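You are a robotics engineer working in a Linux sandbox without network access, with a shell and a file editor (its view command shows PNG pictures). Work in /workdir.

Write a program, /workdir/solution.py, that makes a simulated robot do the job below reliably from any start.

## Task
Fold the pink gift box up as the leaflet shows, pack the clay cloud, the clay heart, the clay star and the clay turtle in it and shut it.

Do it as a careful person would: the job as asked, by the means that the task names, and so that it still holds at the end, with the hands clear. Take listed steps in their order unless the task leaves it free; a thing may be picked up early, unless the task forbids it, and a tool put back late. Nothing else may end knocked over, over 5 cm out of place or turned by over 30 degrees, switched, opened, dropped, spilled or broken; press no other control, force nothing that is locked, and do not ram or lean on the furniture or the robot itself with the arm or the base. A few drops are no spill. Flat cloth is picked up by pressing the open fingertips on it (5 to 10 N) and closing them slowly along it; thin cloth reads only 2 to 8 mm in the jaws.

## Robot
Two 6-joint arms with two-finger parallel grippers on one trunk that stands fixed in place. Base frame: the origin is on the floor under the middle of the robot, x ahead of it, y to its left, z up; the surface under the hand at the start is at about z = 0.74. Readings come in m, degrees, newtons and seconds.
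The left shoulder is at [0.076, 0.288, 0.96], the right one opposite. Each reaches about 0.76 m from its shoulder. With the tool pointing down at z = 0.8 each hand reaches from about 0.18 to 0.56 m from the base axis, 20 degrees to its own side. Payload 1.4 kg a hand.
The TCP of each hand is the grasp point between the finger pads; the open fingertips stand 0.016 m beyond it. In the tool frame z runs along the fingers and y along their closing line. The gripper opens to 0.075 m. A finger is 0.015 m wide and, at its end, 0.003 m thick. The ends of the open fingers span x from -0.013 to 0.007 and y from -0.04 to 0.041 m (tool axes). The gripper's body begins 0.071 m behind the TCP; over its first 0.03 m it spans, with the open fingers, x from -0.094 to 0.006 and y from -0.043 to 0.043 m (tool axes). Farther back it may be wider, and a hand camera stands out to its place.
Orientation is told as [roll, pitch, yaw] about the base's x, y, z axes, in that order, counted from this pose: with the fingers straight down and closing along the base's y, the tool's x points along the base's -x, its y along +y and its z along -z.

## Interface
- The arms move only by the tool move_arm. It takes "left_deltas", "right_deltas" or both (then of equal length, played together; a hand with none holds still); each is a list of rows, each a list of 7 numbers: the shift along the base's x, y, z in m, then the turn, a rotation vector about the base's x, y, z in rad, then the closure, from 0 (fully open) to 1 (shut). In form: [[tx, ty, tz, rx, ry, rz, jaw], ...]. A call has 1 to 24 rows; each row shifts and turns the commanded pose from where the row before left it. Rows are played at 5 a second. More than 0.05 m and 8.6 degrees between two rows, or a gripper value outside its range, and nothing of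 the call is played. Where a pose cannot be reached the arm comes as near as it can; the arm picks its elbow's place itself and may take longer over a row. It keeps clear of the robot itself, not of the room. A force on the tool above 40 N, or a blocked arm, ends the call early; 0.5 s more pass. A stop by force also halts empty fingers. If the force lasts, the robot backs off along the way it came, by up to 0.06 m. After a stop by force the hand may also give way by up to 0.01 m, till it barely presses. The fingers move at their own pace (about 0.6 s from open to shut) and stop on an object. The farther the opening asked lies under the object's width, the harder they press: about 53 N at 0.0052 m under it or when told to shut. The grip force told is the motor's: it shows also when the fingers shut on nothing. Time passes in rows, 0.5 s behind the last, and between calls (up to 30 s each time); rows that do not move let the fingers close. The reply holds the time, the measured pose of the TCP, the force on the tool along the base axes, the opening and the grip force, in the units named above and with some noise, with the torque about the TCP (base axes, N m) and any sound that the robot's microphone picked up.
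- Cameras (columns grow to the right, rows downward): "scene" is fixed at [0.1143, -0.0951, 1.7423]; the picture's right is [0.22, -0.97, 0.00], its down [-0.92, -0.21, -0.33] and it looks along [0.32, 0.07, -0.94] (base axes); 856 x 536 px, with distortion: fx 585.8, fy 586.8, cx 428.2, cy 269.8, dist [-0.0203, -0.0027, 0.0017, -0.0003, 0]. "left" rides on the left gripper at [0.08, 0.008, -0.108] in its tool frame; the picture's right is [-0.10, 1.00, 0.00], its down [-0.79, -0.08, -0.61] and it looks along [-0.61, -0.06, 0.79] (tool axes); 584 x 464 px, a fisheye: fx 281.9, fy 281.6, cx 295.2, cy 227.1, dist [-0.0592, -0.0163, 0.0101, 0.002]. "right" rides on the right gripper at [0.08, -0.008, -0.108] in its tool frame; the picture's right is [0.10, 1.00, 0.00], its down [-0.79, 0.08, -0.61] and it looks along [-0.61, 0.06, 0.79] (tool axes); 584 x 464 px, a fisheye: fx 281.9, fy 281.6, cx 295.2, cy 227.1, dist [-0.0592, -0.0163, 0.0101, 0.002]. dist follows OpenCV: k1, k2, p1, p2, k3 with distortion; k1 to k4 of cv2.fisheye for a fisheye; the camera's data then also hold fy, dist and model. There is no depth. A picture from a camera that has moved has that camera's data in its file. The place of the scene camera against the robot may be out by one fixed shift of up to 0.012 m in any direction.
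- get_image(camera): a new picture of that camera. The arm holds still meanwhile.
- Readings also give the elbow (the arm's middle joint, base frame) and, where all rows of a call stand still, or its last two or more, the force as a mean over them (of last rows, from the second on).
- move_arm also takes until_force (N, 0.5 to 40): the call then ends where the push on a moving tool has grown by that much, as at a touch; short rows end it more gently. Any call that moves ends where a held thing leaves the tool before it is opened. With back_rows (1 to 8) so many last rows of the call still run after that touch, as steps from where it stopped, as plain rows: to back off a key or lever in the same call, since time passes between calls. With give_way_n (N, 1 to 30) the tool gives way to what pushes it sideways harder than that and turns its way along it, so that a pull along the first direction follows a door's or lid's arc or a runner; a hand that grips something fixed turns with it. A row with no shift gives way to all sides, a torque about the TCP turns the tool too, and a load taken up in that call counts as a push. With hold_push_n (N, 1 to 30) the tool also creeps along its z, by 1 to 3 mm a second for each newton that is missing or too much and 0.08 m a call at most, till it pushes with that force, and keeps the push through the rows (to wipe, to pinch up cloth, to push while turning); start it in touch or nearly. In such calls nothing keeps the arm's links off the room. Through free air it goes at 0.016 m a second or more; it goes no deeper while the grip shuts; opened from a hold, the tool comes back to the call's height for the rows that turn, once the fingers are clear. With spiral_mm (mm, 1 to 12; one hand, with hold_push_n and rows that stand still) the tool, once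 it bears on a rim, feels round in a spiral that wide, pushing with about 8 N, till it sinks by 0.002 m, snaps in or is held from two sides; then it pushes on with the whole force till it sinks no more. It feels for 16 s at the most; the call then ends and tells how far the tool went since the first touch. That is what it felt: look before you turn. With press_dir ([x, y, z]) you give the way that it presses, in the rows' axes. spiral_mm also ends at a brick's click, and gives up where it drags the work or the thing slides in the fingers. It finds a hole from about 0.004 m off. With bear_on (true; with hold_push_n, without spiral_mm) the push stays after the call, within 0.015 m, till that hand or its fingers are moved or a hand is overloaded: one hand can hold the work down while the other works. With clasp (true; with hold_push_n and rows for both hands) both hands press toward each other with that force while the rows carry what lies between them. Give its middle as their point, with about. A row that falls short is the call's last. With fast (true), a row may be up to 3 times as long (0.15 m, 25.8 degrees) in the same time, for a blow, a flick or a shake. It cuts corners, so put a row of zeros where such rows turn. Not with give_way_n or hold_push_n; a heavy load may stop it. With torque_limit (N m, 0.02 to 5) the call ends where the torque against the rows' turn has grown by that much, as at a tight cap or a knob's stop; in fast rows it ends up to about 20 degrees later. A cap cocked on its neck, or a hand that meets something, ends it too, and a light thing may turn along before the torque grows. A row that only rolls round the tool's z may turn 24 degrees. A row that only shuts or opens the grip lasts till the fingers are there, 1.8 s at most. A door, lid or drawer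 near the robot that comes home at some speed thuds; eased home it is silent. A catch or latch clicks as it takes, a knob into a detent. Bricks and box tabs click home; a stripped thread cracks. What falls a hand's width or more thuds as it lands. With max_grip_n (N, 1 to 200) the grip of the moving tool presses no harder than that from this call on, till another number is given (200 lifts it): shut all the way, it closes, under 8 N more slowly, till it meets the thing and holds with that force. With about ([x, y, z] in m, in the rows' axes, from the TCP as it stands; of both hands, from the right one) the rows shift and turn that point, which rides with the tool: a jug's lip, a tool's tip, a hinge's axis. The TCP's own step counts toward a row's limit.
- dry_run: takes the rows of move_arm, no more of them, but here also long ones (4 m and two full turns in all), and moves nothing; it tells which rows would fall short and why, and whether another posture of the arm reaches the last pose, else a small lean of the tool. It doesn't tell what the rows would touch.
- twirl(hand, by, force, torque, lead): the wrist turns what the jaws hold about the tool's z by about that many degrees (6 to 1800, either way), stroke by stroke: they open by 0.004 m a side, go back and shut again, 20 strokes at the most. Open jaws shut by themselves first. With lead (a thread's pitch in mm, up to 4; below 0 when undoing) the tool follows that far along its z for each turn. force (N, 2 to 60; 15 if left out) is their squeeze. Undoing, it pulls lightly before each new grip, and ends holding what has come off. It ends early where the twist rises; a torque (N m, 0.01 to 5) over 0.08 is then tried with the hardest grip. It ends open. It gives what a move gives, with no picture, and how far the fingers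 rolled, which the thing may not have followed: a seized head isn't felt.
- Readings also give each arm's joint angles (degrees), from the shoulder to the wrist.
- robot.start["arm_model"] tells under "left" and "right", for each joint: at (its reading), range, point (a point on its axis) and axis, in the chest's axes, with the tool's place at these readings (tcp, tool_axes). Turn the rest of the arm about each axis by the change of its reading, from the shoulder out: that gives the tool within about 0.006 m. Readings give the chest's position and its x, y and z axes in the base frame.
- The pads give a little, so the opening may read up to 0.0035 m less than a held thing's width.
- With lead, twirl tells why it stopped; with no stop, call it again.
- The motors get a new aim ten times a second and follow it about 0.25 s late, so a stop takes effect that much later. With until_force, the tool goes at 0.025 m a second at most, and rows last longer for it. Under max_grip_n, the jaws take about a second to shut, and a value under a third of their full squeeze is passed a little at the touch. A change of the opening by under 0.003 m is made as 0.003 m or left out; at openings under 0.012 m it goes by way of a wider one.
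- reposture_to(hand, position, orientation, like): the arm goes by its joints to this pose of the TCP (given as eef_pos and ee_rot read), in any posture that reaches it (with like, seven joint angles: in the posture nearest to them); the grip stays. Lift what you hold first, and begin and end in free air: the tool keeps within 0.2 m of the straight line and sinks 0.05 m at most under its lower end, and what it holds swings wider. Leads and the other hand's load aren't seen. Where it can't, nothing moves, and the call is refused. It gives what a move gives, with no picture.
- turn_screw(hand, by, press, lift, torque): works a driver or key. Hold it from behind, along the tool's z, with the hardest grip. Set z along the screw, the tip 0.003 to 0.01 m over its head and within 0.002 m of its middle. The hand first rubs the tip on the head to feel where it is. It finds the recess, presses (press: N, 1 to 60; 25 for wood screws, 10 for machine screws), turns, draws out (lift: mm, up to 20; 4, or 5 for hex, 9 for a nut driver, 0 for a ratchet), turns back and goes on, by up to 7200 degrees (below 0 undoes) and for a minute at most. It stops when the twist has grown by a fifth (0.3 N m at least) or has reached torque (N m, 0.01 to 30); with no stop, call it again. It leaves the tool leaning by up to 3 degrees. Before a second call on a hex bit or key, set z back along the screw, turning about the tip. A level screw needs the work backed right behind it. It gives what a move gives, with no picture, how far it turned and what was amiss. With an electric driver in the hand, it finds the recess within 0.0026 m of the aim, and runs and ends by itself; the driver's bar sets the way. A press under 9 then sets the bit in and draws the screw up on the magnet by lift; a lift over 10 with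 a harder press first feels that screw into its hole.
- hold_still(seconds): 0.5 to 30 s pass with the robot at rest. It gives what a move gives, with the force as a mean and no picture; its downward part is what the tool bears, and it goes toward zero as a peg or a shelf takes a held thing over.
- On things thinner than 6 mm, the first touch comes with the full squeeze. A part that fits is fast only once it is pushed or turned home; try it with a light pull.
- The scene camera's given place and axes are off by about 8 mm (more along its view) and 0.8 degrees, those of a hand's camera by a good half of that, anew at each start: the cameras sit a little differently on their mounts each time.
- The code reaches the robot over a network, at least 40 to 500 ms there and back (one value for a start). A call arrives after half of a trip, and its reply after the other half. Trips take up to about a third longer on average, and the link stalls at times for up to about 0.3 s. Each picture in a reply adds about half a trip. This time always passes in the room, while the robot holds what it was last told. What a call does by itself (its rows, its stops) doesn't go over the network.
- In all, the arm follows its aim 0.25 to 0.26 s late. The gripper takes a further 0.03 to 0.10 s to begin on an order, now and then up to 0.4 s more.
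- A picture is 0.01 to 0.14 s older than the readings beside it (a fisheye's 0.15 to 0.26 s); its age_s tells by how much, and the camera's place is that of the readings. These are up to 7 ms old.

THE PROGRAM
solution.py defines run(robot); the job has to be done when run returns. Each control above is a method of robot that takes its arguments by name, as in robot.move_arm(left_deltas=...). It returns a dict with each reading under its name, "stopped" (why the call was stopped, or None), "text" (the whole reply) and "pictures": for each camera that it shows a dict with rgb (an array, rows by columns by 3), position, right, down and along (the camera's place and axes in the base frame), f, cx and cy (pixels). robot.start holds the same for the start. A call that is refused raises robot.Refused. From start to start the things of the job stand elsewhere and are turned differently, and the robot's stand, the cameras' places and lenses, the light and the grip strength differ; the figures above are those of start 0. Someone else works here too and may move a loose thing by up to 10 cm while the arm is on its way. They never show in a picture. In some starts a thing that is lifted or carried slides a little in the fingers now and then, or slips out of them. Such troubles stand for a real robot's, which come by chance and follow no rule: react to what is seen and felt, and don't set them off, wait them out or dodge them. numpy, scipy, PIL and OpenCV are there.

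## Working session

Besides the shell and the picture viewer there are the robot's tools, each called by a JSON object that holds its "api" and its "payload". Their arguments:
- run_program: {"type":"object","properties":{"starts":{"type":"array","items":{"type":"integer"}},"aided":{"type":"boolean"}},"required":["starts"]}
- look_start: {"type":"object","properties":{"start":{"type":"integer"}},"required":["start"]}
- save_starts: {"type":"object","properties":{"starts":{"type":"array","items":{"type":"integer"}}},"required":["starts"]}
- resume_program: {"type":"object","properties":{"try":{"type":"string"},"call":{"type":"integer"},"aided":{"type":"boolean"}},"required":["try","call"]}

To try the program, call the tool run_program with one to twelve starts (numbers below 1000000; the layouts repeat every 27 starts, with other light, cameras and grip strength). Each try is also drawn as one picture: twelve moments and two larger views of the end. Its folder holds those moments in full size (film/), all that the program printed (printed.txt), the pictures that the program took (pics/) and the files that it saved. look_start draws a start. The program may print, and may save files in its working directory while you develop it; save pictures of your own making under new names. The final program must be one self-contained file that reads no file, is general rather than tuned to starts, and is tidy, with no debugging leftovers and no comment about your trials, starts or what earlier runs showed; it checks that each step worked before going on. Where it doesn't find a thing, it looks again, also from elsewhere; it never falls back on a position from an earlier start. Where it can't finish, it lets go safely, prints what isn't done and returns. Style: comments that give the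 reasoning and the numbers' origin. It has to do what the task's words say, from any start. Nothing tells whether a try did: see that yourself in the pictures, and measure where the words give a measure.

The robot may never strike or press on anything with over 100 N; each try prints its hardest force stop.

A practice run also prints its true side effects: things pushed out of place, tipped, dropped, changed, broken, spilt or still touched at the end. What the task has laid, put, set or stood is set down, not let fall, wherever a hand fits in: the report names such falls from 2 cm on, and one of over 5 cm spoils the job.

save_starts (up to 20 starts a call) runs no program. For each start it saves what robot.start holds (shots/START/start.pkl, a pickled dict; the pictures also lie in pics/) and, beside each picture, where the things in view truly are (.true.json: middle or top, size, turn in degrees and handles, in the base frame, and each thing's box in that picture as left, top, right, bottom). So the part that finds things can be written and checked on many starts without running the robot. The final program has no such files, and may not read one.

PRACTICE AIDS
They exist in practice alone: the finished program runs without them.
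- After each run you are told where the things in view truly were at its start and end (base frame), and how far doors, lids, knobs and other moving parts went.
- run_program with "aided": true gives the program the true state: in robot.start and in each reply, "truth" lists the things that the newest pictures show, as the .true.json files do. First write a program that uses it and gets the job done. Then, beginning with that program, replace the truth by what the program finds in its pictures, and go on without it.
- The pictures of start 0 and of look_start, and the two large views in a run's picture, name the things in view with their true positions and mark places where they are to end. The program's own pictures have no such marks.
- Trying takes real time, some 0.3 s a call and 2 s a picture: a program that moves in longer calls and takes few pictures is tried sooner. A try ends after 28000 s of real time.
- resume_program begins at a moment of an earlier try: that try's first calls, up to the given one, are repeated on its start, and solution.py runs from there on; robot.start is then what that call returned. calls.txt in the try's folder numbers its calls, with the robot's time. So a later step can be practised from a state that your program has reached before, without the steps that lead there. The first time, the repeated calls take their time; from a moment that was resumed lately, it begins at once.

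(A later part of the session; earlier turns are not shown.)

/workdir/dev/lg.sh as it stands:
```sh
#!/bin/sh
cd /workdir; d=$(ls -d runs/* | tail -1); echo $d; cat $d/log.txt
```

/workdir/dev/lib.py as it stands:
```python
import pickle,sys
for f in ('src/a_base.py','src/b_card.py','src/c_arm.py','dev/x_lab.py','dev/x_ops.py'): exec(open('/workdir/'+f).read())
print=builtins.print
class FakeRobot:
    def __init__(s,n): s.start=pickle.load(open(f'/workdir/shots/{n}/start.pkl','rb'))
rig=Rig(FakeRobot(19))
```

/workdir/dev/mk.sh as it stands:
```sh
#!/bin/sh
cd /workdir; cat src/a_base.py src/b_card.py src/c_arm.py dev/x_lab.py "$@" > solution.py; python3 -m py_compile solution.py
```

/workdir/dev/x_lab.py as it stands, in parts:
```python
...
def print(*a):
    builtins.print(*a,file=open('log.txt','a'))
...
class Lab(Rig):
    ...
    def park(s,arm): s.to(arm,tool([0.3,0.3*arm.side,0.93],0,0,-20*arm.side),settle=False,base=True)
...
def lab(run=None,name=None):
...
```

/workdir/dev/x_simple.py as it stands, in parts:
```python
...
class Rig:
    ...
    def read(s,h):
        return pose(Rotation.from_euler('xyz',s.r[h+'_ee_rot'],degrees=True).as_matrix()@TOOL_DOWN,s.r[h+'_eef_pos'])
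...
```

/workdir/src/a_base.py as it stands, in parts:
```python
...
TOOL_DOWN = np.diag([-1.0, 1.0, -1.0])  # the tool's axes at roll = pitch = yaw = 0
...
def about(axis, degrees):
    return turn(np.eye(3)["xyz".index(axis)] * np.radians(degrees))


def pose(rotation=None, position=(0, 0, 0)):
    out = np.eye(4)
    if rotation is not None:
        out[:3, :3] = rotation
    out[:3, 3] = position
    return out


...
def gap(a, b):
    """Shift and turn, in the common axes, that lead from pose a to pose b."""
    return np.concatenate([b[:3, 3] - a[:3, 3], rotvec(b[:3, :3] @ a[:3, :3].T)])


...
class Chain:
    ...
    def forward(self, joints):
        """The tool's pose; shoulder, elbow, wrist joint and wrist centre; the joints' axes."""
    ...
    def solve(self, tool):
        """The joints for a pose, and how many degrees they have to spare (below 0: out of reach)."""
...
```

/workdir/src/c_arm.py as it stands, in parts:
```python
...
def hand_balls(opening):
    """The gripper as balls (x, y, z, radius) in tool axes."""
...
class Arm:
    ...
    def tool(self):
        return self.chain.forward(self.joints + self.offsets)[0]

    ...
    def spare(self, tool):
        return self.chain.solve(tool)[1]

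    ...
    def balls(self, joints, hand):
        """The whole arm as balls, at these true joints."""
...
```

View /workdir/runs/024_start19/film.png

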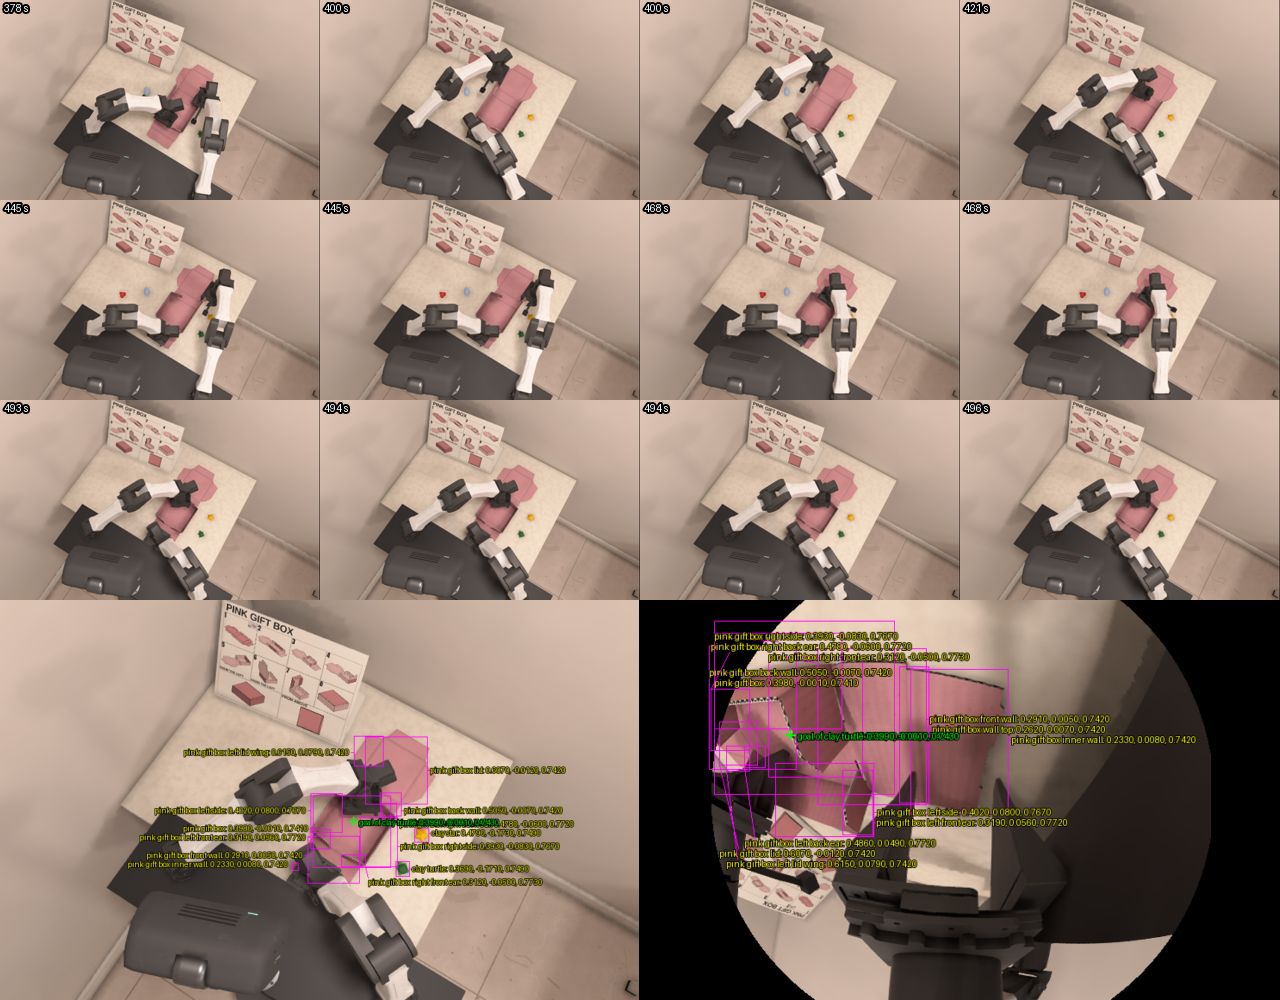

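```bash
cd /workdir; ls start0 start0/pics shots/0 shots/0/pics; cat shots/19/pics/000_scene.true.json | head -c 5000
```

```text
shots/0:
pics
start.pkl

shots/0/pics:
000_left.json
000_left.png
000_left.true.json
000_right.json
000_right.png
000_right.true.json
000_scene.json
000_scene.png
000_scene.true.json

start0:
pics

start0/pics:
000_left.json
000_left.png
000_right.json
000_right.png
000_scene.json
000_scene.png
{"time_s": 0.0, "things": [{"name": "pink gift box", "centre": [0.35, 0.018, 0.741], "size": [0.153, 0.163, 0.003], "yaw": -93.0, "tilt": 0, "foot_top_z": [0.74, 0.743], "box": [399, 269, 506, 374]}, {"name": "clay cloud", "centre": [0.424, 0.207, 0.749], "size": [0.053, 0.031, 0.018], "yaw": -146.0, "tilt": 0, "foot_top_z": [0.74, 0.758], "box": [387, 235, 401, 258]}, {"name": "pink gift box inside", "top": [0.352, 0.018, 0.743], "size": [0.126, 0.126], "yaw": -93.0}, {"name": "clay heart", "centre": [0.338, 0.32, 0.749], "size": [0.038, 0.038, 0.018], "yaw": 172.0, "tilt": 0, "foot_top_z": [0.74, 0.758], "box": [320, 247, 338, 262]}, {"name": "clay star", "centre": [0.479, -0.173, 0.749], "size": [0.039, 0.038, 0.018], "yaw": -18.0, "tilt": 0, "foot_top_z": [0.74, 0.757], "box": [555, 306, 574, 324]}, {"name": "clay turtle", "centre": [0.369, -0.171, 0.749], "size": [0.032, 0.038, 0.018], "yaw": 141.0, "tilt": 0, "foot_top_z": [0.74, 0.758], "box": [530, 350, 548, 370]}, {"name": "pink gift box left side", "centre": [0.356, 0.12, 0.741], "moves": "turns", "axis": [1.0, -0.06, 0.0], "pivot": [0.354, 0.095, 0.741], "now": -0.0, "shut_open": [90.0, 0.0], "box": [380, 257, 443, 330]}, {"name": "pink gift box left back ear", "centre": [0.462, 0.114, 0.741], "handles": [[0.484, 0.102, 0.741]], "moves": "turns", "axis": [-0.06, -1.0, 0.0], "pivot": [0.434,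 0.116, 0.741], "now": 0.0, "shut_open": [90.0, 0.0], "box": [424, 239, 457, 269]}, {"name": "pink gift box left front ear", "centre": [0.249, 0.126, 0.741], "handles": [[0.225, 0.118, 0.741]], "moves": "turns", "axis": [0.06, 1.0, 0.0], "pivot": [0.278, 0.125, 0.741], "now": -0.0, "shut_open": [90.0, 0.0], "box": [368, 317, 399, 353]}, {"name": "pink gift box back wall", "centre": [0.457, 0.012, 0.741], "moves": "turns", "axis": [-0.06, -1.0, 0.0], "pivot": [0.431, 0.013, 0.741], "now": -0.0, "shut_open": [90.0, 0.0], "box": [444, 250, 518, 308]}, {"name": "pink gift box front wall", "centre": [0.243, 0.025, 0.741], "moves": "turns", "axis": [0.06, 1.0, 0.0], "pivot": [0.268, 0.023, 0.741], "now": -0.0, "shut_open": [90.0, 0.0], "box": [384, 331, 462, 395]}, {"name": "pink gift box wall top", "centre": [0.214, 0.026, 0.741], "moves": "turns", "axis": [0.06, 1.0, 0.0], "pivot": [0.217, 0.026, 0.741], "now": -0.0, "shut_open": [90.0, 0.0], "box": [384, 352, 446, 397]}, {"name": "pink gift box left lid wing", "centre": [0.567, 0.097, 0.741], "handles": [[0.58, 0.112, 0.741]], "moves": "turns", "axis": [1.0, -0.06, 0.0], "pivot": [0.563, 0.078, 0.741], "now": 0.0, "shut_open": [90.0, 0.0], "box": [455, 195, 496, 249]}, {"name": "pink gift box inner wall", "centre": [0.185, 0.028, 0.741], "handles": [[0.168, 0.029, 0.741]], "moves": "turns", "axis": [0.06, 1.0, 0.0], "pivot": [0.211, 0.026, 0.741], "now": 0.0, "shut_open": [90.0, 0.0], "box": [374, 356, 444, 409]}, {"name": "pink gift box right side", "centre": [0.344, -0.084, 0.741], "moves": "turns", "axis": [-1.0, 0.06, 0.0], "pivot": [0.345, -0.058, 0.741], "now": -0.0, "shut_open": [90.0, 0.0], "box": [462, 310, 525, 387]}, {"name": "pink gift box lid", "centre": [0.559, 0.006, 0.741], "moves": "turns", "axis": [-0.06,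 -1.0, 0.0], "pivot": [0.482, 0.01, 0.741], "now": 0.0, "shut_open": [90.0, 0.0], "box": [459, 196, 555, 288]}]}
```

```bash
cd /workdir; ls pics | head -50; python3 - <<'E'
import pickle
s=pickle.load(open('shots/19/start.pkl','rb'))
print(s.keys()); print(s['text'][:3000] if 'text' in s else '')
E
```

```text
g.png
g2.png
leaf.png
rect15.png
rect16.png
rect9.png
s.jpg
sheet.png
dict_keys(['stopped', 'text', 'clock', 'left_eef_pos', 'left_ee_rot', 'left_contact_force', 'left_torque', 'left_opening', 'left_gripper_force', 'left_joint angles', 'left_elbow', 'right_eef_pos', 'right_ee_rot', 'right_contact_force', 'right_torque', 'right_opening', 'right_gripper_force', 'right_joint angles', 'right_elbow', 'chest position', 'chest axes', 'pictures', 'arm_model'])
clock: 0.0
left_eef_pos: [0.3593, 0.1607, 0.9524]
left_ee_rot: [-0.6, -0.2, -0.3]
left_contact_force: [0.2, -0.2, -0.1]
left_torque: [-0.02, -0.02, -0.06]
left_opening: 0.0749
left_gripper_force: 0.0
left_joint angles: [21.8, 21.6, 0.0, 85.1, 73.0, 89.5, 21.6]
left_elbow: [0.169, 0.2558, 1.2061]
right_eef_pos: [0.2759, -0.4428, 0.9817]
right_ee_rot: [-0.4, -0.1, -0.3]
right_contact_force: [0.8, 0.0, 0.1]
right_torque: [0.01, -0.01, 0.0]
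right_opening: 0.0749
right_gripper_force: 0.1
right_joint angles: [-28.6, 5.1, 0.0, 98.9, 75.7, 90.3, -28.3]
right_elbow: [0.098, -0.3211, 1.223]
chest position: [-0.0001, 0.0, 0.96]
chest axes: [[1.0, -0.0004, 0.0], [0.0004, 1.0, 0.0], [0.0, 0.0, 1.0]]
```

View /workdir/runs/024_start19/film/11_496s.png

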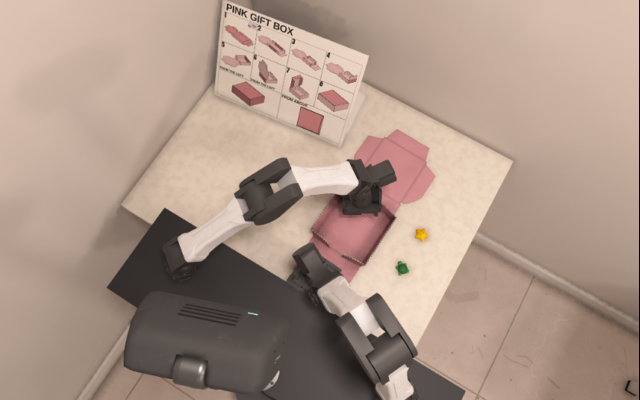

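View /workdir/pics/leaf.png

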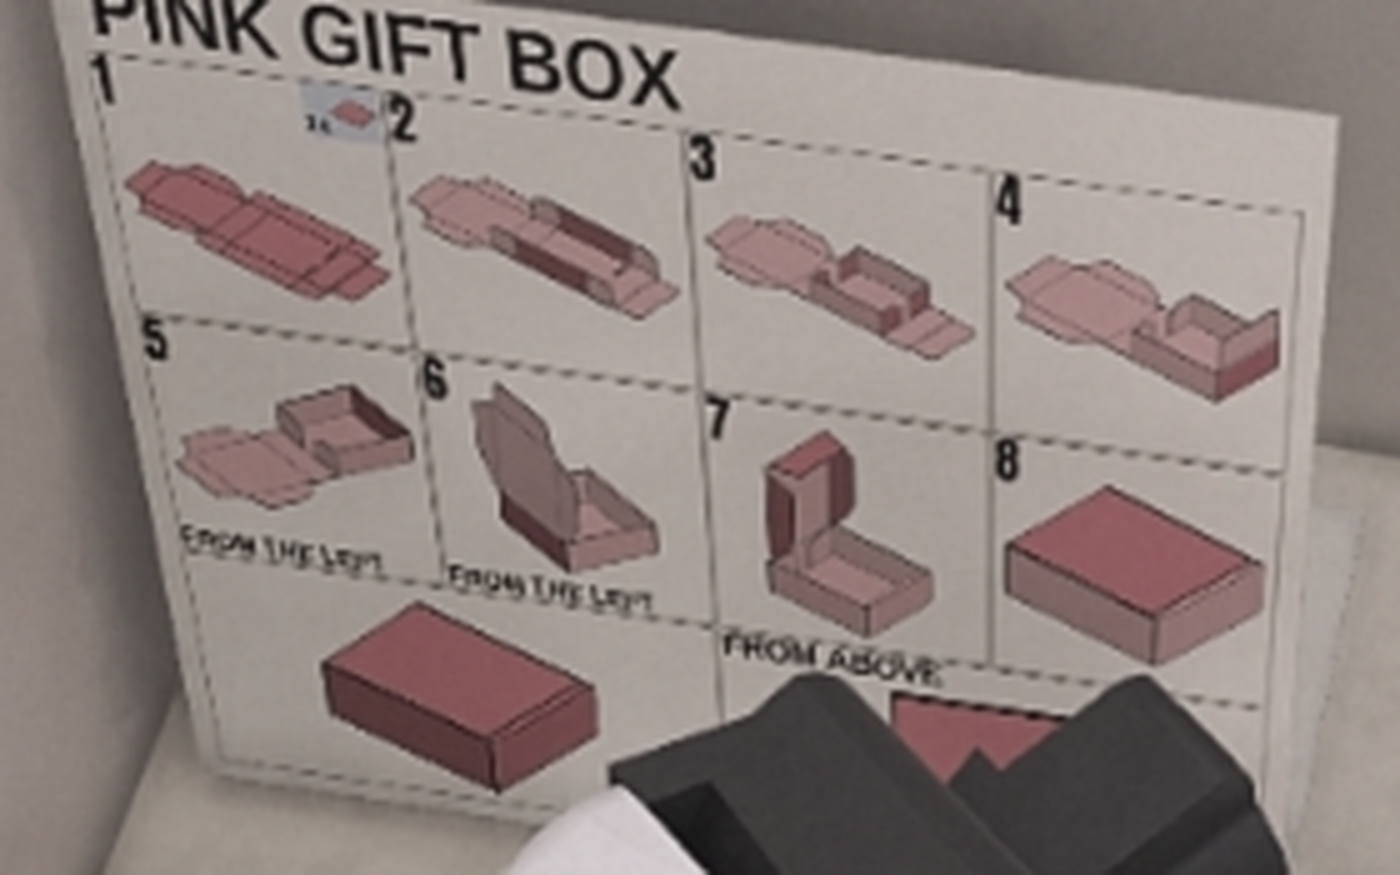

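```bash
cd /workdir
cat > dev/e8.py <<'E'
@lab()
def run(L):
    R=L.right; out=[]
    L.park(L.left)
    first=True
    for (y,z,yaw,lean,roll) in [(0,.76,0,0,0),(0,.76,90,0,0),(0,.80,90,0,0),(0,.85,90,0,0),(0,.9,90,0,0),(0,.95,90,0,0),(0,1.0,90,0,0),(-.1,.76,90,0,0),(-.1,.85,90,0,0),(0,.76,90,22,0),(0,.76,90,22,10),(0,.76,90,22,-10),(0,.76,90,45,0),(0,.8,90,0,30),(0,.8,90,0,-30),(0,.76,90,70,0),(0,.85,0,0,0),(0,.95,0,0,0)]:
        xs=np.arange(0.36,0.09,-0.012); Ts=[tool([x,y,z],yaw,lean,roll) for x in xs]
        rows=[[*map(float,gap(a,b)),0.0] for a,b in zip([R.command]+Ts,Ts)]
        r=L.robot.r.dry_run(right_deltas=rows)
        out.append((y,z,yaw,lean,roll,xs,r['text']))
        print((y,z,yaw,lean,roll),r['text'][:1500 if first else 330]); first=False
    pickle.dump(out,open('probe.pkl','wb'))
E
dev/mk.sh dev/x_ops.py dev/e8.py
```

```text
(no output)
```

{"api": "run_program", "payload": {"starts": [19], "aided": true}}

```text
start 19: the program ran to its end; ended at 11 s after 19 calls; force stops 0; side effects: none; picture: runs/025_start19/film.png
truly, at the start (base frame, m): pink gift box middle [0.35, 0.018, 0.741], turned -93.0 degrees; clay cloud middle [0.424, 0.207, 0.749], turned -146.0 degrees; pink gift box inside top [0.352, 0.018, 0.743], turned -93.0 degrees; clay heart middle [0.338, 0.32, 0.749], turned 172.0 degrees; clay star middle [0.479, -0.173, 0.749], turned -18.0 degrees; clay turtle middle [0.369, -0.171, 0.749], turned 141.0 degrees; pink gift box left side middle [0.356, 0.12, 0.741], turned to -0.0 degrees (shut 90.0, open 0.0); pink gift box left back ear middle [0.462, 0.114, 0.741], turned to 0.0 degrees (shut 90.0, open 0.0); pink gift box left front ear middle [0.249, 0.126, 0.741], turned to -0.0 degrees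 (shut 90.0, open 0.0); pink gift box back wall middle [0.457, 0.012, 0.741], turned to -0.0 degrees (shut 90.0, open 0.0); pink gift box front wall middle [0.243, 0.025, 0.741], turned to -0.0 degrees (shut 90.0, open 0.0); pink gift box wall top middle [0.214, 0.026, 0.741], turned to -0.0 degrees (shut 90.0, open 0.0); pink gift box left lid wing middle [0.567, 0.097, 0.741], turned to 0.0 degrees (shut 90.0, open 0.0); pink gift box inner wall middle [0.185, 0.028, 0.741], turned to 0.0 degrees (shut 90.0, open 0.0); pink gift box right side middle [0.344, -0.084, 0.741], turned to -0.0 degrees (shut 90.0, open 0.0); pink gift box lid middle [0.559, 0.006, 0.741], turned to 0.0 degrees (shut 90.0, open 0.0)
truly, at the end (base frame, m): pink gift box middle [0.35, 0.018, 0.741], turned -93.0 degrees; clay cloud middle [0.424, 0.207, 0.749], turned -146.0 degrees; pink gift box inside top [0.352, 0.018, 0.743], turned -93.0 degrees; clay heart middle [0.338, 0.32, 0.749], turned 172.0 degrees; clay star middle [0.479, -0.173, 0.749], turned -18.0 degrees; clay turtle middle [0.369, -0.171, 0.749], turned 141.0 degrees; pink gift box left front ear middle [0.249, 0.126, 0.741], turned to -0.0 degrees (shut 90.0, open 0.0); pink gift box left side middle [0.356, 0.12, 0.741], turned to -0.0 degrees (shut 90.0, open 0.0); pink gift box left back ear middle [0.462, 0.114, 0.741], turned to 0.0 degrees (shut 90.0, open 0.0); pink gift box front wall middle [0.243, 0.025, 0.741], turned to -0.0 degrees (shut 90.0, open 0.0); pink gift box wall top middle [0.214, 0.026, 0.741], turned to -0.0 degrees (shut 90.0, open 0.0); pink gift box inner wall middle [0.185, 0.028, 0.741], turned to 0.0 degrees (shut 90.0, open 0.0); box leaflet middle [0.662, 0.368, 0.873], turned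 -84.0 degrees; pink gift box back wall middle [0.457, 0.012, 0.741], turned to -0.0 degrees (shut 90.0, open 0.0); pink gift box left lid wing middle [0.567, 0.097, 0.741], turned to 0.0 degrees (shut 90.0, open 0.0); pink gift box right front ear middle [0.237, -0.077, 0.741], turned to -0.0 degrees (shut 90.0, open 0.0)
truly, parts that move: pink gift box left side turns from 90 (shut) to 0 (open) degrees: -0 at the start, -0 to -0 on the way, -0 at the end; pink gift box left back ear turns from 90 (shut) to 0 (open) degrees: 0 at the start, 0 to 0 on the way, 0 at the end; pink gift box left front ear turns from 90 (shut) to 0 (open) degrees: -0 at the start, -0 to -0 on the way, -0 at the end; pink gift box back wall turns from 90 (shut) to 0 (open) degrees: -0 at the start, -0 to -0 on the way, -0 at the end; pink gift box front wall turns from 90 (shut) to 0 (open) degrees: -0 at the start, -0 to -0 on the way, -0 at the end; pink gift box wall top turns from 90 (shut) to 0 (open) degrees: -0 at the start, -0 to -0 on the way, -0 at the end; pink gift box left lid wing turns from 90 (shut) to 0 (open) degrees: 0 at the start, 0 to 0 on the way, 0 at the end; pink gift box inner wall turns from 90 (shut) to 0 (open) degrees: 0 at the start, 0 to 0 on the way, 0 at the end
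```

```bash
cd /workdir; dev/lg.sh
```

```text
runs/025_start19
(0, 0.76, 0, 0, 0) right hand would fall short: row 18, 19, 20, 21, 22, 23 (row 18: the arm would meet the robot's body; short by 0.014 m and 0.0 degrees; no clear posture reaches the last pose from here)
(0, 0.76, 90, 0, 0) right hand would fall short: row 13, 14, 15, 16, 17, 18, 19, 20, 21, 22, 23 (row 13: the arm would meet the robot's body; short by 0.013 m and 0.0 degrees; no clear posture reaches the last pose from here)
(0, 0.8, 90, 0, 0) right hand would fall short: row 13, 14, 15, 16, 17, 18, 19, 20, 21, 22, 23 (row 13: the arm would meet the robot's body; short by 0.006 m and 0.0 degrees; no clear posture reaches the last pose from here)
(0, 0.85, 90, 0, 0) right hand would fall short: row 15, 16, 17, 18, 19, 20, 21, 22, 23 (row 15: the arm would meet the robot's body; short by 0.013 m and 0.0 degrees; no clear posture reaches the last pose from here)
(0, 0.9, 90, 0, 0) every row is in reach
(0, 0.95, 90, 0, 0) right hand would fall short: row 1 (row 1: joint 4 at its end (1 is at the shoulder); short by 0.012 m and 2.0 degrees; another posture of the arm reaches the last pose)
(0, 1.0, 90, 0, 0) right hand would fall short: row 1, 2, 3, 4, 5, 6, 7, 8, 9, 10, 11, 12, 13, 14 (row 1: joint 4 at its end (1 is at the shoulder); short by 0.093 m and 18.0 degrees; another posture of the arm reaches the last pose)
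(-0.1, 0.76, 90, 0, 0) right hand would fall short: row 13, 14, 15, 16, 17, 18, 19, 20, 21, 22, 23 (row 13: the arm would meet the robot's body; short by 0.013 m and 0.0 degrees; no clear posture reaches the last pose from here)
(-0.1, 0.85, 90, 0, 0) right hand would fall short: row 15, 16, 17, 18, 19, 20, 21, 22, 23 (row 15: the arm would meet the robot's body; short by 0.013 m and 0.0 degrees; no clear posture reaches the last pose from here)
(0, 0.76, 90, 22, 0) right hand would fall short: row 13, 14, 15, 16, 17, 18, 19, 20, 21, 22, 23 (row 13: the arm would meet the robot's body; short by 0.013 m and 0.0 degrees; no clear posture reaches the last pose from here)
(0, 0.76, 90, 22, 10) right hand would fall short: row 14, 15, 16, 17, 18, 19, 20, 21, 22, 23 (row 14: the arm would meet the robot's body; short by 0.009 m and 0.0 degrees; no clear posture reaches the last pose from here)
(0, 0.76, 90, 22, -10) right hand would fall short: row 12, 13, 14, 15, 16, 17, 18, 19, 20, 21, 22, 23 (row 12: the arm would meet the robot's body; short by 0.013 m and 0.0 degrees; no clear posture reaches the last pose from here)
(0, 0.76, 90, 45, 0) right hand would fall short: row 13, 14, 15, 16, 17, 18, 19, 20, 21, 22, 23 (row 13: the arm would meet the robot's body; short by 0.011 m and 0.0 degrees; no clear posture reaches the last pose from here)
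(0, 0.8, 90, 0, 30) right hand would fall short: row 1, 2, 3, 4, 5, 15, 16, 17, 18, 19, 20, 21, 22, 23 (row 1: joint 4 at its end (1 is at the shoulder); short by 0.055 m and 11.0 degrees; no clear posture reaches the last pose from here)
(0, 0.8, 90, 0, -30) right hand would fall short: row 10, 11, 12, 13, 14, 15, 16, 17, 18, 19, 20, 21, 22, 23 (row 10: the arm would meet the robot's body; short by 0.009 m and 0.0 degrees; no clear posture reaches the last pose from here)
(0, 0.76, 90, 70, 0) right hand would fall short: row 13, 14, 15, 16, 17, 18, 19, 20, 21, 22, 23 (row 13: the arm would meet the robot's body; short by 0.015 m and 0.0 degrees; no clear posture reaches the last pose from here)
(0, 0.85, 0, 0, 0) right hand would fall short: row 18, 19, 20, 21, 22, 23 (row 18: the arm would meet the robot's body; short by 0.014 m and 0.0 degrees; no clear posture reaches the last pose from here)
(0, 0.95, 0, 0, 0) right hand would fall short: row 1 (row 1: joint 4 at its end (1 is at the shoulder); short by 0.012 m and 0.0 degrees; another posture of the arm reaches the last pose)
```

```bash
cd /workdir; cat > dev/e8.py <<'E'
import re
@lab()
def run(L):
    R,Lf=L.right,L.left; out=[]; rng=np.random.default_rng(1)
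    def rnd(arm,p):
        for _ in range(200):
            az=rng.uniform(-180,180); t=rng.uniform(0,60); yaw=rng.uniform(-140,140)
            Rm=about('z',az)@about('y',-t)@about('z',yaw-az)@TOOL_DOWN; T=pose(Rm,p)
            if arm.spare(T)>12: return T
    def rows(arm,Ts): return [[*map(float,gap(a,b)),0.0] for a,b in zip([arm.command]+Ts,Ts)]
    n=0
    while n<260:
        pl=np.array([rng.uniform(.3,.5),rng.uniform(-.02,.1),rng.uniform(.77,.88)]); TL=rnd(Lf,pl)
        pr=pl+[rng.uniform(-.1,.1),0,rng.uniform(-.05,.05)]; TR=rnd(R,pr+[0,-.15,0])
        if TL is None or TR is None: continue
        Ts=[pose(None,[0,d,0])@TR for d in np.arange(-.1,.15,.011)][:23]
        if min(R.spare(T) for T in Ts)<3: continue
        hb=hand_balls(.075); ob=Lf.balls(Lf.chain.solve(TL)[0],hb); b=R.balls(R.chain.solve(Ts[0])[0],hb)
        if (cdist(b[:,:3],ob[:,:3])-b[:,3,None]-ob[:,3]).min()<.06: continue
        try: r=L.robot.r.dry_run(right_deltas=rows(R,[Ts[0]]+Ts),left_deltas=rows(Lf,[TL]*24))
        except Exception as e: print(e); n+=1; continue
        out.append(('arm',TL,Ts,r['text'])); n+=1
        if n<6: print(r['text'])
    n=0
    while n<120:
        TR=rnd(R,np.array([.3,rng.uniform(-.15,.1),rng.uniform(.76,.86)]))
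        if TR is None: continue
        Ts=[pose(None,[-d,0,0])@TR for d in np.arange(-.09,.16,.011)][:23]
        if min(R.spare(T) for T in Ts)<3: continue
        try: r=L.robot.r.dry_run(right_deltas=rows(R,[Ts[0]]+Ts),left_deltas=rows(Lf,[tool([.3,.4,.93])]*24))
        except Exception as e: print(e); n+=1; continue
        out.append(('stand',None,Ts,r['text'])); n+=1
    pickle.dump(out,open('probe.pkl','wb'))
E
dev/mk.sh dev/x_ops.py dev/e8.py
```

```text
(no output)
```

{"api": "run_program", "payload": {"starts": [19], "aided": true}}

```text
start 19: the program ran to its end; ended at 170 s after 380 calls; force stops 0; side effects: none; picture: runs/026_start19/film.png
truly, at the start (base frame, m): pink gift box middle [0.35, 0.018, 0.741], turned -93.0 degrees; clay cloud middle [0.424, 0.207, 0.749], turned -146.0 degrees; pink gift box inside top [0.352, 0.018, 0.743], turned -93.0 degrees; clay heart middle [0.338, 0.32, 0.749], turned 172.0 degrees; clay star middle [0.479, -0.173, 0.749], turned -18.0 degrees; clay turtle middle [0.369, -0.171, 0.749], turned 141.0 degrees; pink gift box left side middle [0.356, 0.12, 0.741], turned to -0.0 degrees (shut 90.0, open 0.0); pink gift box left back ear middle [0.462, 0.114, 0.741], turned to 0.0 degrees (shut 90.0, open 0.0); pink gift box left front ear middle [0.249, 0.126, 0.741], turned to -0.0 degrees (shut 90.0, open 0.0); pink gift box back wall middle [0.457, 0.012, 0.741], turned to -0.0 degrees (shut 90.0, open 0.0); pink gift box front wall middle [0.243, 0.025, 0.741], turned to -0.0 degrees (shut 90.0, open 0.0); pink gift box wall top middle [0.214, 0.026, 0.741], turned to -0.0 degrees (shut 90.0, open 0.0); pink gift box left lid wing middle [0.567, 0.097, 0.741], turned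 to 0.0 degrees (shut 90.0, open 0.0); pink gift box inner wall middle [0.185, 0.028, 0.741], turned to 0.0 degrees (shut 90.0, open 0.0); pink gift box right side middle [0.344, -0.084, 0.741], turned to -0.0 degrees (shut 90.0, open 0.0); pink gift box lid middle [0.559, 0.006, 0.741], turned to 0.0 degrees (shut 90.0, open 0.0)
truly, at the end (base frame, m): pink gift box middle [0.35, 0.018, 0.741], turned -93.0 degrees; clay cloud middle [0.424, 0.207, 0.749], turned -146.0 degrees; pink gift box inside top [0.352, 0.018, 0.743], turned -93.0 degrees; clay heart middle [0.338, 0.32, 0.749], turned 172.0 degrees; clay star middle [0.479, -0.173, 0.749], turned -18.0 degrees; clay turtle middle [0.369, -0.171, 0.749], turned 141.0 degrees; pink gift box left side middle [0.356, 0.12, 0.741], turned to -0.0 degrees (shut 90.0, open 0.0); pink gift box left back ear middle [0.462, 0.114, 0.741], turned to 0.0 degrees (shut 90.0, open 0.0); pink gift box left front ear middle [0.249, 0.126, 0.741], turned to -0.0 degrees (shut 90.0, open 0.0); pink gift box back wall middle [0.457, 0.012, 0.741], turned to -0.0 degrees (shut 90.0, open 0.0); pink gift box front wall middle [0.243, 0.025, 0.741], turned to -0.0 degrees (shut 90.0, open 0.0); pink gift box wall top middle [0.214, 0.026, 0.741], turned to -0.0 degrees (shut 90.0, open 0.0); pink gift box left lid wing middle [0.567, 0.097, 0.741], turned to 0.0 degrees (shut 90.0, open 0.0); pink gift box inner wall middle [0.185, 0.028, 0.741], turned to 0.0 degrees (shut 90.0, open 0.0); pink gift box right side middle [0.344, -0.084, 0.741], turned to -0.0 degrees (shut 90.0, open 0.0); pink gift box lid middle [0.559, 0.006, 0.741], turned to 0.0 degrees (shut 90.0, open 0.0)
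truly, parts that move: pink gift box left side turns from 90 (shut) to 0 (open) degrees: -0 at the start, -0 to -0 on the way, -0 at the end; pink gift box left back ear turns from 90 (shut) to 0 (open) degrees: 0 at the start, 0 to 0 on the way, 0 at the end; pink gift box left front ear turns from 90 (shut) to 0 (open) degrees: -0 at the start, -0 to -0 on the way, -0 at the end; pink gift box back wall turns from 90 (shut) to 0 (open) degrees: -0 at the start, -0 to -0 on the way, -0 at the end; pink gift box front wall turns from 90 (shut) to 0 (open) degrees: -0 at the start, -0 to -0 on the way, -0 at the end; pink gift box wall top turns from 90 (shut) to 0 (open) degrees: -0 at the start, -0 to -0 on the way, -0 at the end; pink gift box left lid wing turns from 90 (shut) to 0 (open) degrees: 0 at the start, 0 to 0 on the way, 0 at the end; pink gift box inner wall turns from 90 (shut) to 0 (open) degrees: 0 at the start, 0 to 0 on the way, 0 at the end
```

```bash
cd /workdir; dev/lg.sh | cut -c1-500 | head -20
```

```text
runs/026_start19
right hand would fall short: row 18, 19, 20, 21, 22, 23, 24 (row 18: the arm would meet the other arm; short by 0.008 m and 0.0 degrees; another posture of the arm reaches the last pose)
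right hand would fall short: row 22, 23, 24 (row 22: the arm would meet the other arm; short by 0.004 m and 0.0 degrees; another posture of the arm reaches the last pose)
every row is in reach
right hand would fall short: row 17, 18, 19, 20, 21, 22, 23, 24 (row 17: the arm would meet the other arm; short by 0.007 m and 0.0 degrees; another posture of the arm reaches the last pose)
right hand would fall short: row 20, 21, 22, 23, 24 (row 20: the arm would meet the other arm; short by 0.009 m and 0.0 degrees; another posture of the arm reaches the last pose)
```

```bash
cd /workdir; cat > dev/t8.py <<'E'
exec(open('/workdir/dev/lib.py').read())
import re
P=pickle.load(open('/workdir/runs/026_start19/probe.pkl','rb')); R,Lf=rig.right,rig.left
A=[];S=[]
for kind,TL,Ts,txt in P:
    m=re.search(r'right hand would fall short.*?\(row (\d+): (.*?); short by ([\d.]+) m and ([\d.]+)',txt)
    if not m or int(m[1])<3 or 'left hand' in txt: continue
    T=Ts[int(m[1])-2]; s=float(m[3])
    if kind=='arm' and 'other arm' in m[2]: A.append((TL,pose(None,[0,-s,0])@T,s))
    if kind=='stand' and 'body' in m[2]: S.append((pose(None,[s,0,0])@T,s))
print(len(A),len(S)); hb=hand_balls(.075)
ds=[]
for TL,TR,s in A:
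    a=Lf.balls(Lf.chain.solve(TL)[0],hb); b=R.balls(R.chain.solve(TR)[0],hb); D_=cdist(a[:,:3],b[:,:3])-a[:,3,None]-b[:,3]
    i,j=np.unravel_index(D_.argmin(),D_.shape); ds.append((round(D_.min()*1000),i,j,round(s*1000)))
print(len(hb),np.percentile([d[0] for d in ds],[0,5,25,50,75,95,100])); print(sorted(ds)[-30:]); print(sorted(ds)[:10])
ds=[]
for T,s in S:
    b=R.balls(R.chain.solve(T)[0],hb); d=np.hypot(np.maximum(b[:,0]-.15,0),np.maximum(abs(b[:,2]-.9)-.01,0))-b[:,3]; d[len(hb)-5:len(hb)]=1;d[len(hb):len(hb)+3]=1
    ds.append((round(d.min()*1000),d.argmin()))
print(np.percentile([d[0] for d in ds],[0,5,25,50,75,95,100]),sorted(ds)[-12:])
pickle.dump((A,S),open('/tmp/probe.pkl','wb'))
print(R.chain.wrist)
E
python3 dev/t8.py | sed 's/np.int64//g'
```

```text
177 120
64 [-38.  -23.2 -17.   -9.   13.   47.2  64. ]
[(26, (63), (57), 11), (27, (43), (44), 11), (28, (63), (57), 7), (30, (33), (36), 7), (31, (44), (46), 8), (33, (63), (72), 11), (35, (44), (58), 6), (36, (44), (42), 14), (37, (43), (44), 6), (38, (46), (63), 10), (39, (44), (42), 13), (39, (58), (43), 10), (39, (58), (63), 14), (40, (33), (44), 4), (40, (44), (40), 4), (40, (46), (43), 13), (41, (43), (46), 4), (43, (33), (35), 12), (43, (42), (44), 11), (46, (46), (30), 4), (47, (46), (20), 11), (48, (63), (72), 10), (50, (45), (63), 12), (50, (57), (43), 8), (51, (30), (44), 5), (52, (63), (72), 12), (57, (44), (58), 6), (60, (72), (38), 6), (62, (21), (44), 5), (64, (43), (2), 13)]
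[(-38, (63), (56), 8), (-31, (29), (56), 6), (-31, (56), (30), 4), (-29, (63), (56), 12), (-26, (44), (46), 7), (-25, (49), (38), 9), (-24, (24), (63), 10), (-24, (50), (42), 4), (-24, (63), (56), 7), (-23, (43), (63), 10)]
[-34.   -13.     8.    23.5   35.    68.05 101.  ] [(60, (53)), (60, (55)), (62, (33)), (67, (55)), (67, (72)), (68, (33)), (69, (58)), (74, (72)), (82, (72)), (90, (58)), (94, (53)), (101, (58))]
[-0.04391371  0.00006732 -0.16628901]
```

```bash
cd /workdir; cat > dev/t9.py <<'E'
exec(open('/workdir/dev/lib.py').read())
A,S=pickle.load(open('/tmp/probe.pkl','rb')); R,Lf=rig.right,rig.left
def links(arm,T):
    _,(s,e,w,c),_=arm.chain.forward(arm.chain.solve(T)[0]); return np.vstack([np.linspace(s,e,8)[2:],np.linspace(e,w,9),np.linspace(w,c,4)])
kind=np.r_[[0]*6,[1]*9,[2]*4]
TL=np.array([a[0] for a in A]);TR=np.array([a[1] for a in A]); TS=np.array([s[0] for s in S])
KL=np.array([links(Lf,T) for T in TL]);KR=np.array([links(R,T) for T in TR]);KS=np.array([links(R,T) for T in TS])
def balls(T,K,x,n):
    h=x[:3*n].reshape(n,3); P=np.column_stack([h[:,0],0*h[:,0],h[:,1]])
    return np.concatenate([np.einsum('nij,kj->nki',T[:,:3,:3],P)+T[:,None,:3,3],K],1),np.r_[h[:,2],x[3*n:3*n+3][kind]]
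def f(x,n,show=False):
    a,r=balls(TL,KL,x,n); b,_=balls(TR,KR,x,n)
    d=np.linalg.norm(a[:,:,None]-b[:,None],axis=-1)-r[:,None]-r
    if show: print(np.bincount(np.r_[np.unravel_index(d.reshape(len(d),-1).argmin(1),d.shape[1:])].ravel()))
    return d.min((1,2))*1000
rng=np.random.default_rng(0)
for n in (2,3,4,6):
    best=None
    for k in range(14):
        x=np.r_[np.column_stack([rng.uniform(-.06,0,n),np.linspace(-.01,-.15,n)+rng.normal(0,.01,n),rng.uniform(.02,.06,n)]).ravel(),.04,.04,.04]
        s=least_squares(f,x,args=(n,),loss='soft_l1',f_scale=2,x_scale=.01,max_nfev=60)
        if best is None or s.cost<best.cost: best=s
    print(n,round(best.cost),(best.x[:3*n].reshape(n,3)*1000).round().tolist(),(best.x[3*n:]*1000).round(),np.percentile(f(best.x,n,True),[0,5,25,50,75,95,100]).round(1))
    b,r=balls(TS,KS,best.x,n); keep=np.r_[[True]*n,kind>0]; b=b[:,keep]; r=r[keep]
    g=lambda p:(np.hypot(np.maximum(b[...,0]-p[0],0),np.maximum(abs(b[...,2]-p[1])-p[2],0))-r-p[3]).min(1)*1000
    s=least_squares(g,[.15,.9,.01,.01],loss='soft_l1',f_scale=2,x_scale=.01); print('  stand',s.x.round(3),np.percentile(s.fun,[0,5,25,50,75,95,100]).round(1))
E
time python3 dev/t9.py
```

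```text
[ 30  71   0   0   0   0   0   0   0   0   0   0   0   0   0   0   0  31  17  22 183]
2 3377 [[90.0, -46.0, 19.0], [-91.0, -34.0, 22.0]] [-21. -24.  68.] [-55.9 -21.1  -6.4  -0.2   6.6  36.4  64.5]
  stand [ 0.215  0.826  0.069 -0.019] [-48.8 -14.9  -2.2   0.4   0.4   8.1  28.6]
[ 23  65  21   0   0   0   0   0   0   0   0   0   2   1   3   3   2   0  36  20  34 144]
3 3144 [[-73.0, 25.0, 18.0], [-49.0, -102.0, 45.0], [148.0, -149.0, -17.0]] [-0. 65. 68.] [-40.5 -19.6  -6.8  -0.    6.6  28.2  58.2]
  stand [ 0.258 -4.587  5.517 -0.046] [-22.3 -22.3  -6.7   0.4   1.6  20.8  27.9]
[ 24  62  26   1   0   0   0   0   0   0   0   0   0   0   0   0   0   0   0  32  18  26 165]
4 3003 [[-90.0, 78.0, 17.0], [-33.0, -27.0, 28.0], [103.0, -65.0, 4.0], [0.0, -116.0, 6.0]] [40. 22. 68.] [-55.3 -16.1  -6.    0.    6.1  38.9  67. ]
  stand [ 0.248  0.813  0.082 -0.028] [-40.  -27.1   0.    0.    0.    9.4  23.8]
[ 19   0  15   8  51  17   0   0   0   0   0   0   0   0   0   1   0   0   0   0   0  35  20  26 162]
6 3048 [[-15.0, 7.0, 23.0], [-71.0, -23.0, -28.0], [-2.0, -70.0, 27.0], [31.0, -99.0, 9.0], [-94.0, -58.0, 14.0], [161.0, -105.0, -33.0]] [40. 25. 68.] [-47.3 -18.3  -6.6   0.1   6.4  36.5  60.1]
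  stand [ 0.275  0.602  0.25  -0.023] [-40.1  -3.7  -3.5   0.6   0.6   7.1  28.4]
real	2m18.624s
user	1m46.466s
sys	0m32.309s
```

```bash
cd /workdir; cat > dev/t9.py <<'E'
import os; os.environ['OMP_NUM_THREADS']='1'
exec(open('/workdir/dev/lib.py').read())
A,S=pickle.load(open('/tmp/probe.pkl','rb')); R,Lf=rig.right,rig.left
def links(arm,T):
    _,(s,e,w,c),_=arm.chain.forward(arm.chain.solve(T)[0]); return np.vstack([np.linspace(e,w,5)[2:],np.linspace(w,c,3)[1:]])
kind=np.r_[0,0,1,2,2]
TL=np.array([a[0] for a in A]);TR=np.array([a[1] for a in A]); TS=np.array([s[0] for s in S])
KL=np.array([links(Lf,T) for T in TL]);KR=np.array([links(R,T) for T in TR]);KS=np.array([links(R,T) for T in TS])
def balls(T,K,x,n):
    h=x[:4*n].reshape(n,4); h=np.vstack([h,h*[1,-1,1,1]])
    return np.concatenate([np.einsum('nij,kj->nki',T[:,:3,:3],h[:,:3])+T[:,None,:3,3],K],1),np.r_[h[:,3],x[4*n:4*n+3][kind]]
def f(x,n,show=False):
    a,r=balls(TL,KL,x,n); b,_=balls(TR,KR,x,n)
    d=np.sqrt(np.maximum((a*a).sum(-1)[:,:,None]+(b*b).sum(-1)[:,None]-2*a@b.transpose(0,2,1),0))-r[:,None]-r
    if show: print(np.bincount(np.r_[np.unravel_index(d.reshape(len(d),-1).argmin(1),d.shape[1:])].ravel()))
    return d.min((1,2))*1000
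rng=np.random.default_rng(0)
n=6; best=None
x0=np.array([[0,.04,.005,.012],[-.02,.045,-.04,.02],[-.08,.06,-.085,.02],[-.01,.06,-.085,.02],[-.044,0.001,-.12,.04],[-.05,.045,-.065,.02]])
for k in range(12):
    x=np.r_[(x0+rng.normal(0,.008,x0.shape)*(k>0)).ravel(),.03,.04,.04] if k<6 else best.x+rng.normal(0,.006,len(best.x))
    s=least_squares(f,x,args=(n,),loss='soft_l1',f_scale=2,x_scale=.01,max_nfev=40)
    if best is None or s.cost<best.cost: best=s
print(n,round(best.cost),(best.x[:4*n].reshape(n,4)*1000).round().tolist(),(best.x[4*n:]*1000).round(),np.percentile(f(best.x,n,True),[0,5,25,50,75,95,100]).round(1))
b,r=balls(TS,KS,best.x,n)
g=lambda p:(np.hypot(np.maximum(b[...,0]-p[0],0),np.maximum(abs(b[...,2]-p[1])-p[2],0))-r-p[3]).min(1)*1000
s=least_squares(g,[.15,.9,.01,.01],loss='soft_l1',f_scale=2,x_scale=.01); print('  stand',s.x.round(3),np.percentile(s.fun,[0,5,25,50,75,95,100]).round(1))
E
time python3 dev/t9.py
```

```text
[16 23 48 21 12 31 14 23 49 29  6 41  1  0 22  0 18]
6 1278 [[97.0, 52.0, -54.0, 17.0], [-7.0, 93.0, -83.0, 14.0], [-117.0, 38.0, -125.0, 15.0], [-19.0, 59.0, -149.0, 14.0], [33.0, -11.0, -170.0, 12.0], [-91.0, 66.0, -54.0, 18.0]] [43. 57. 21.] [-19.4 -12.7  -3.5   0.1   2.7  12.1  26.6]
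  stand [ 0.228  0.891  0.034 -0.017] [-24.5  -4.5  -0.9  -0.4   2.2   2.9   8.6]
real	0m10.300s
user	0m8.773s
sys	0m1.487s
```

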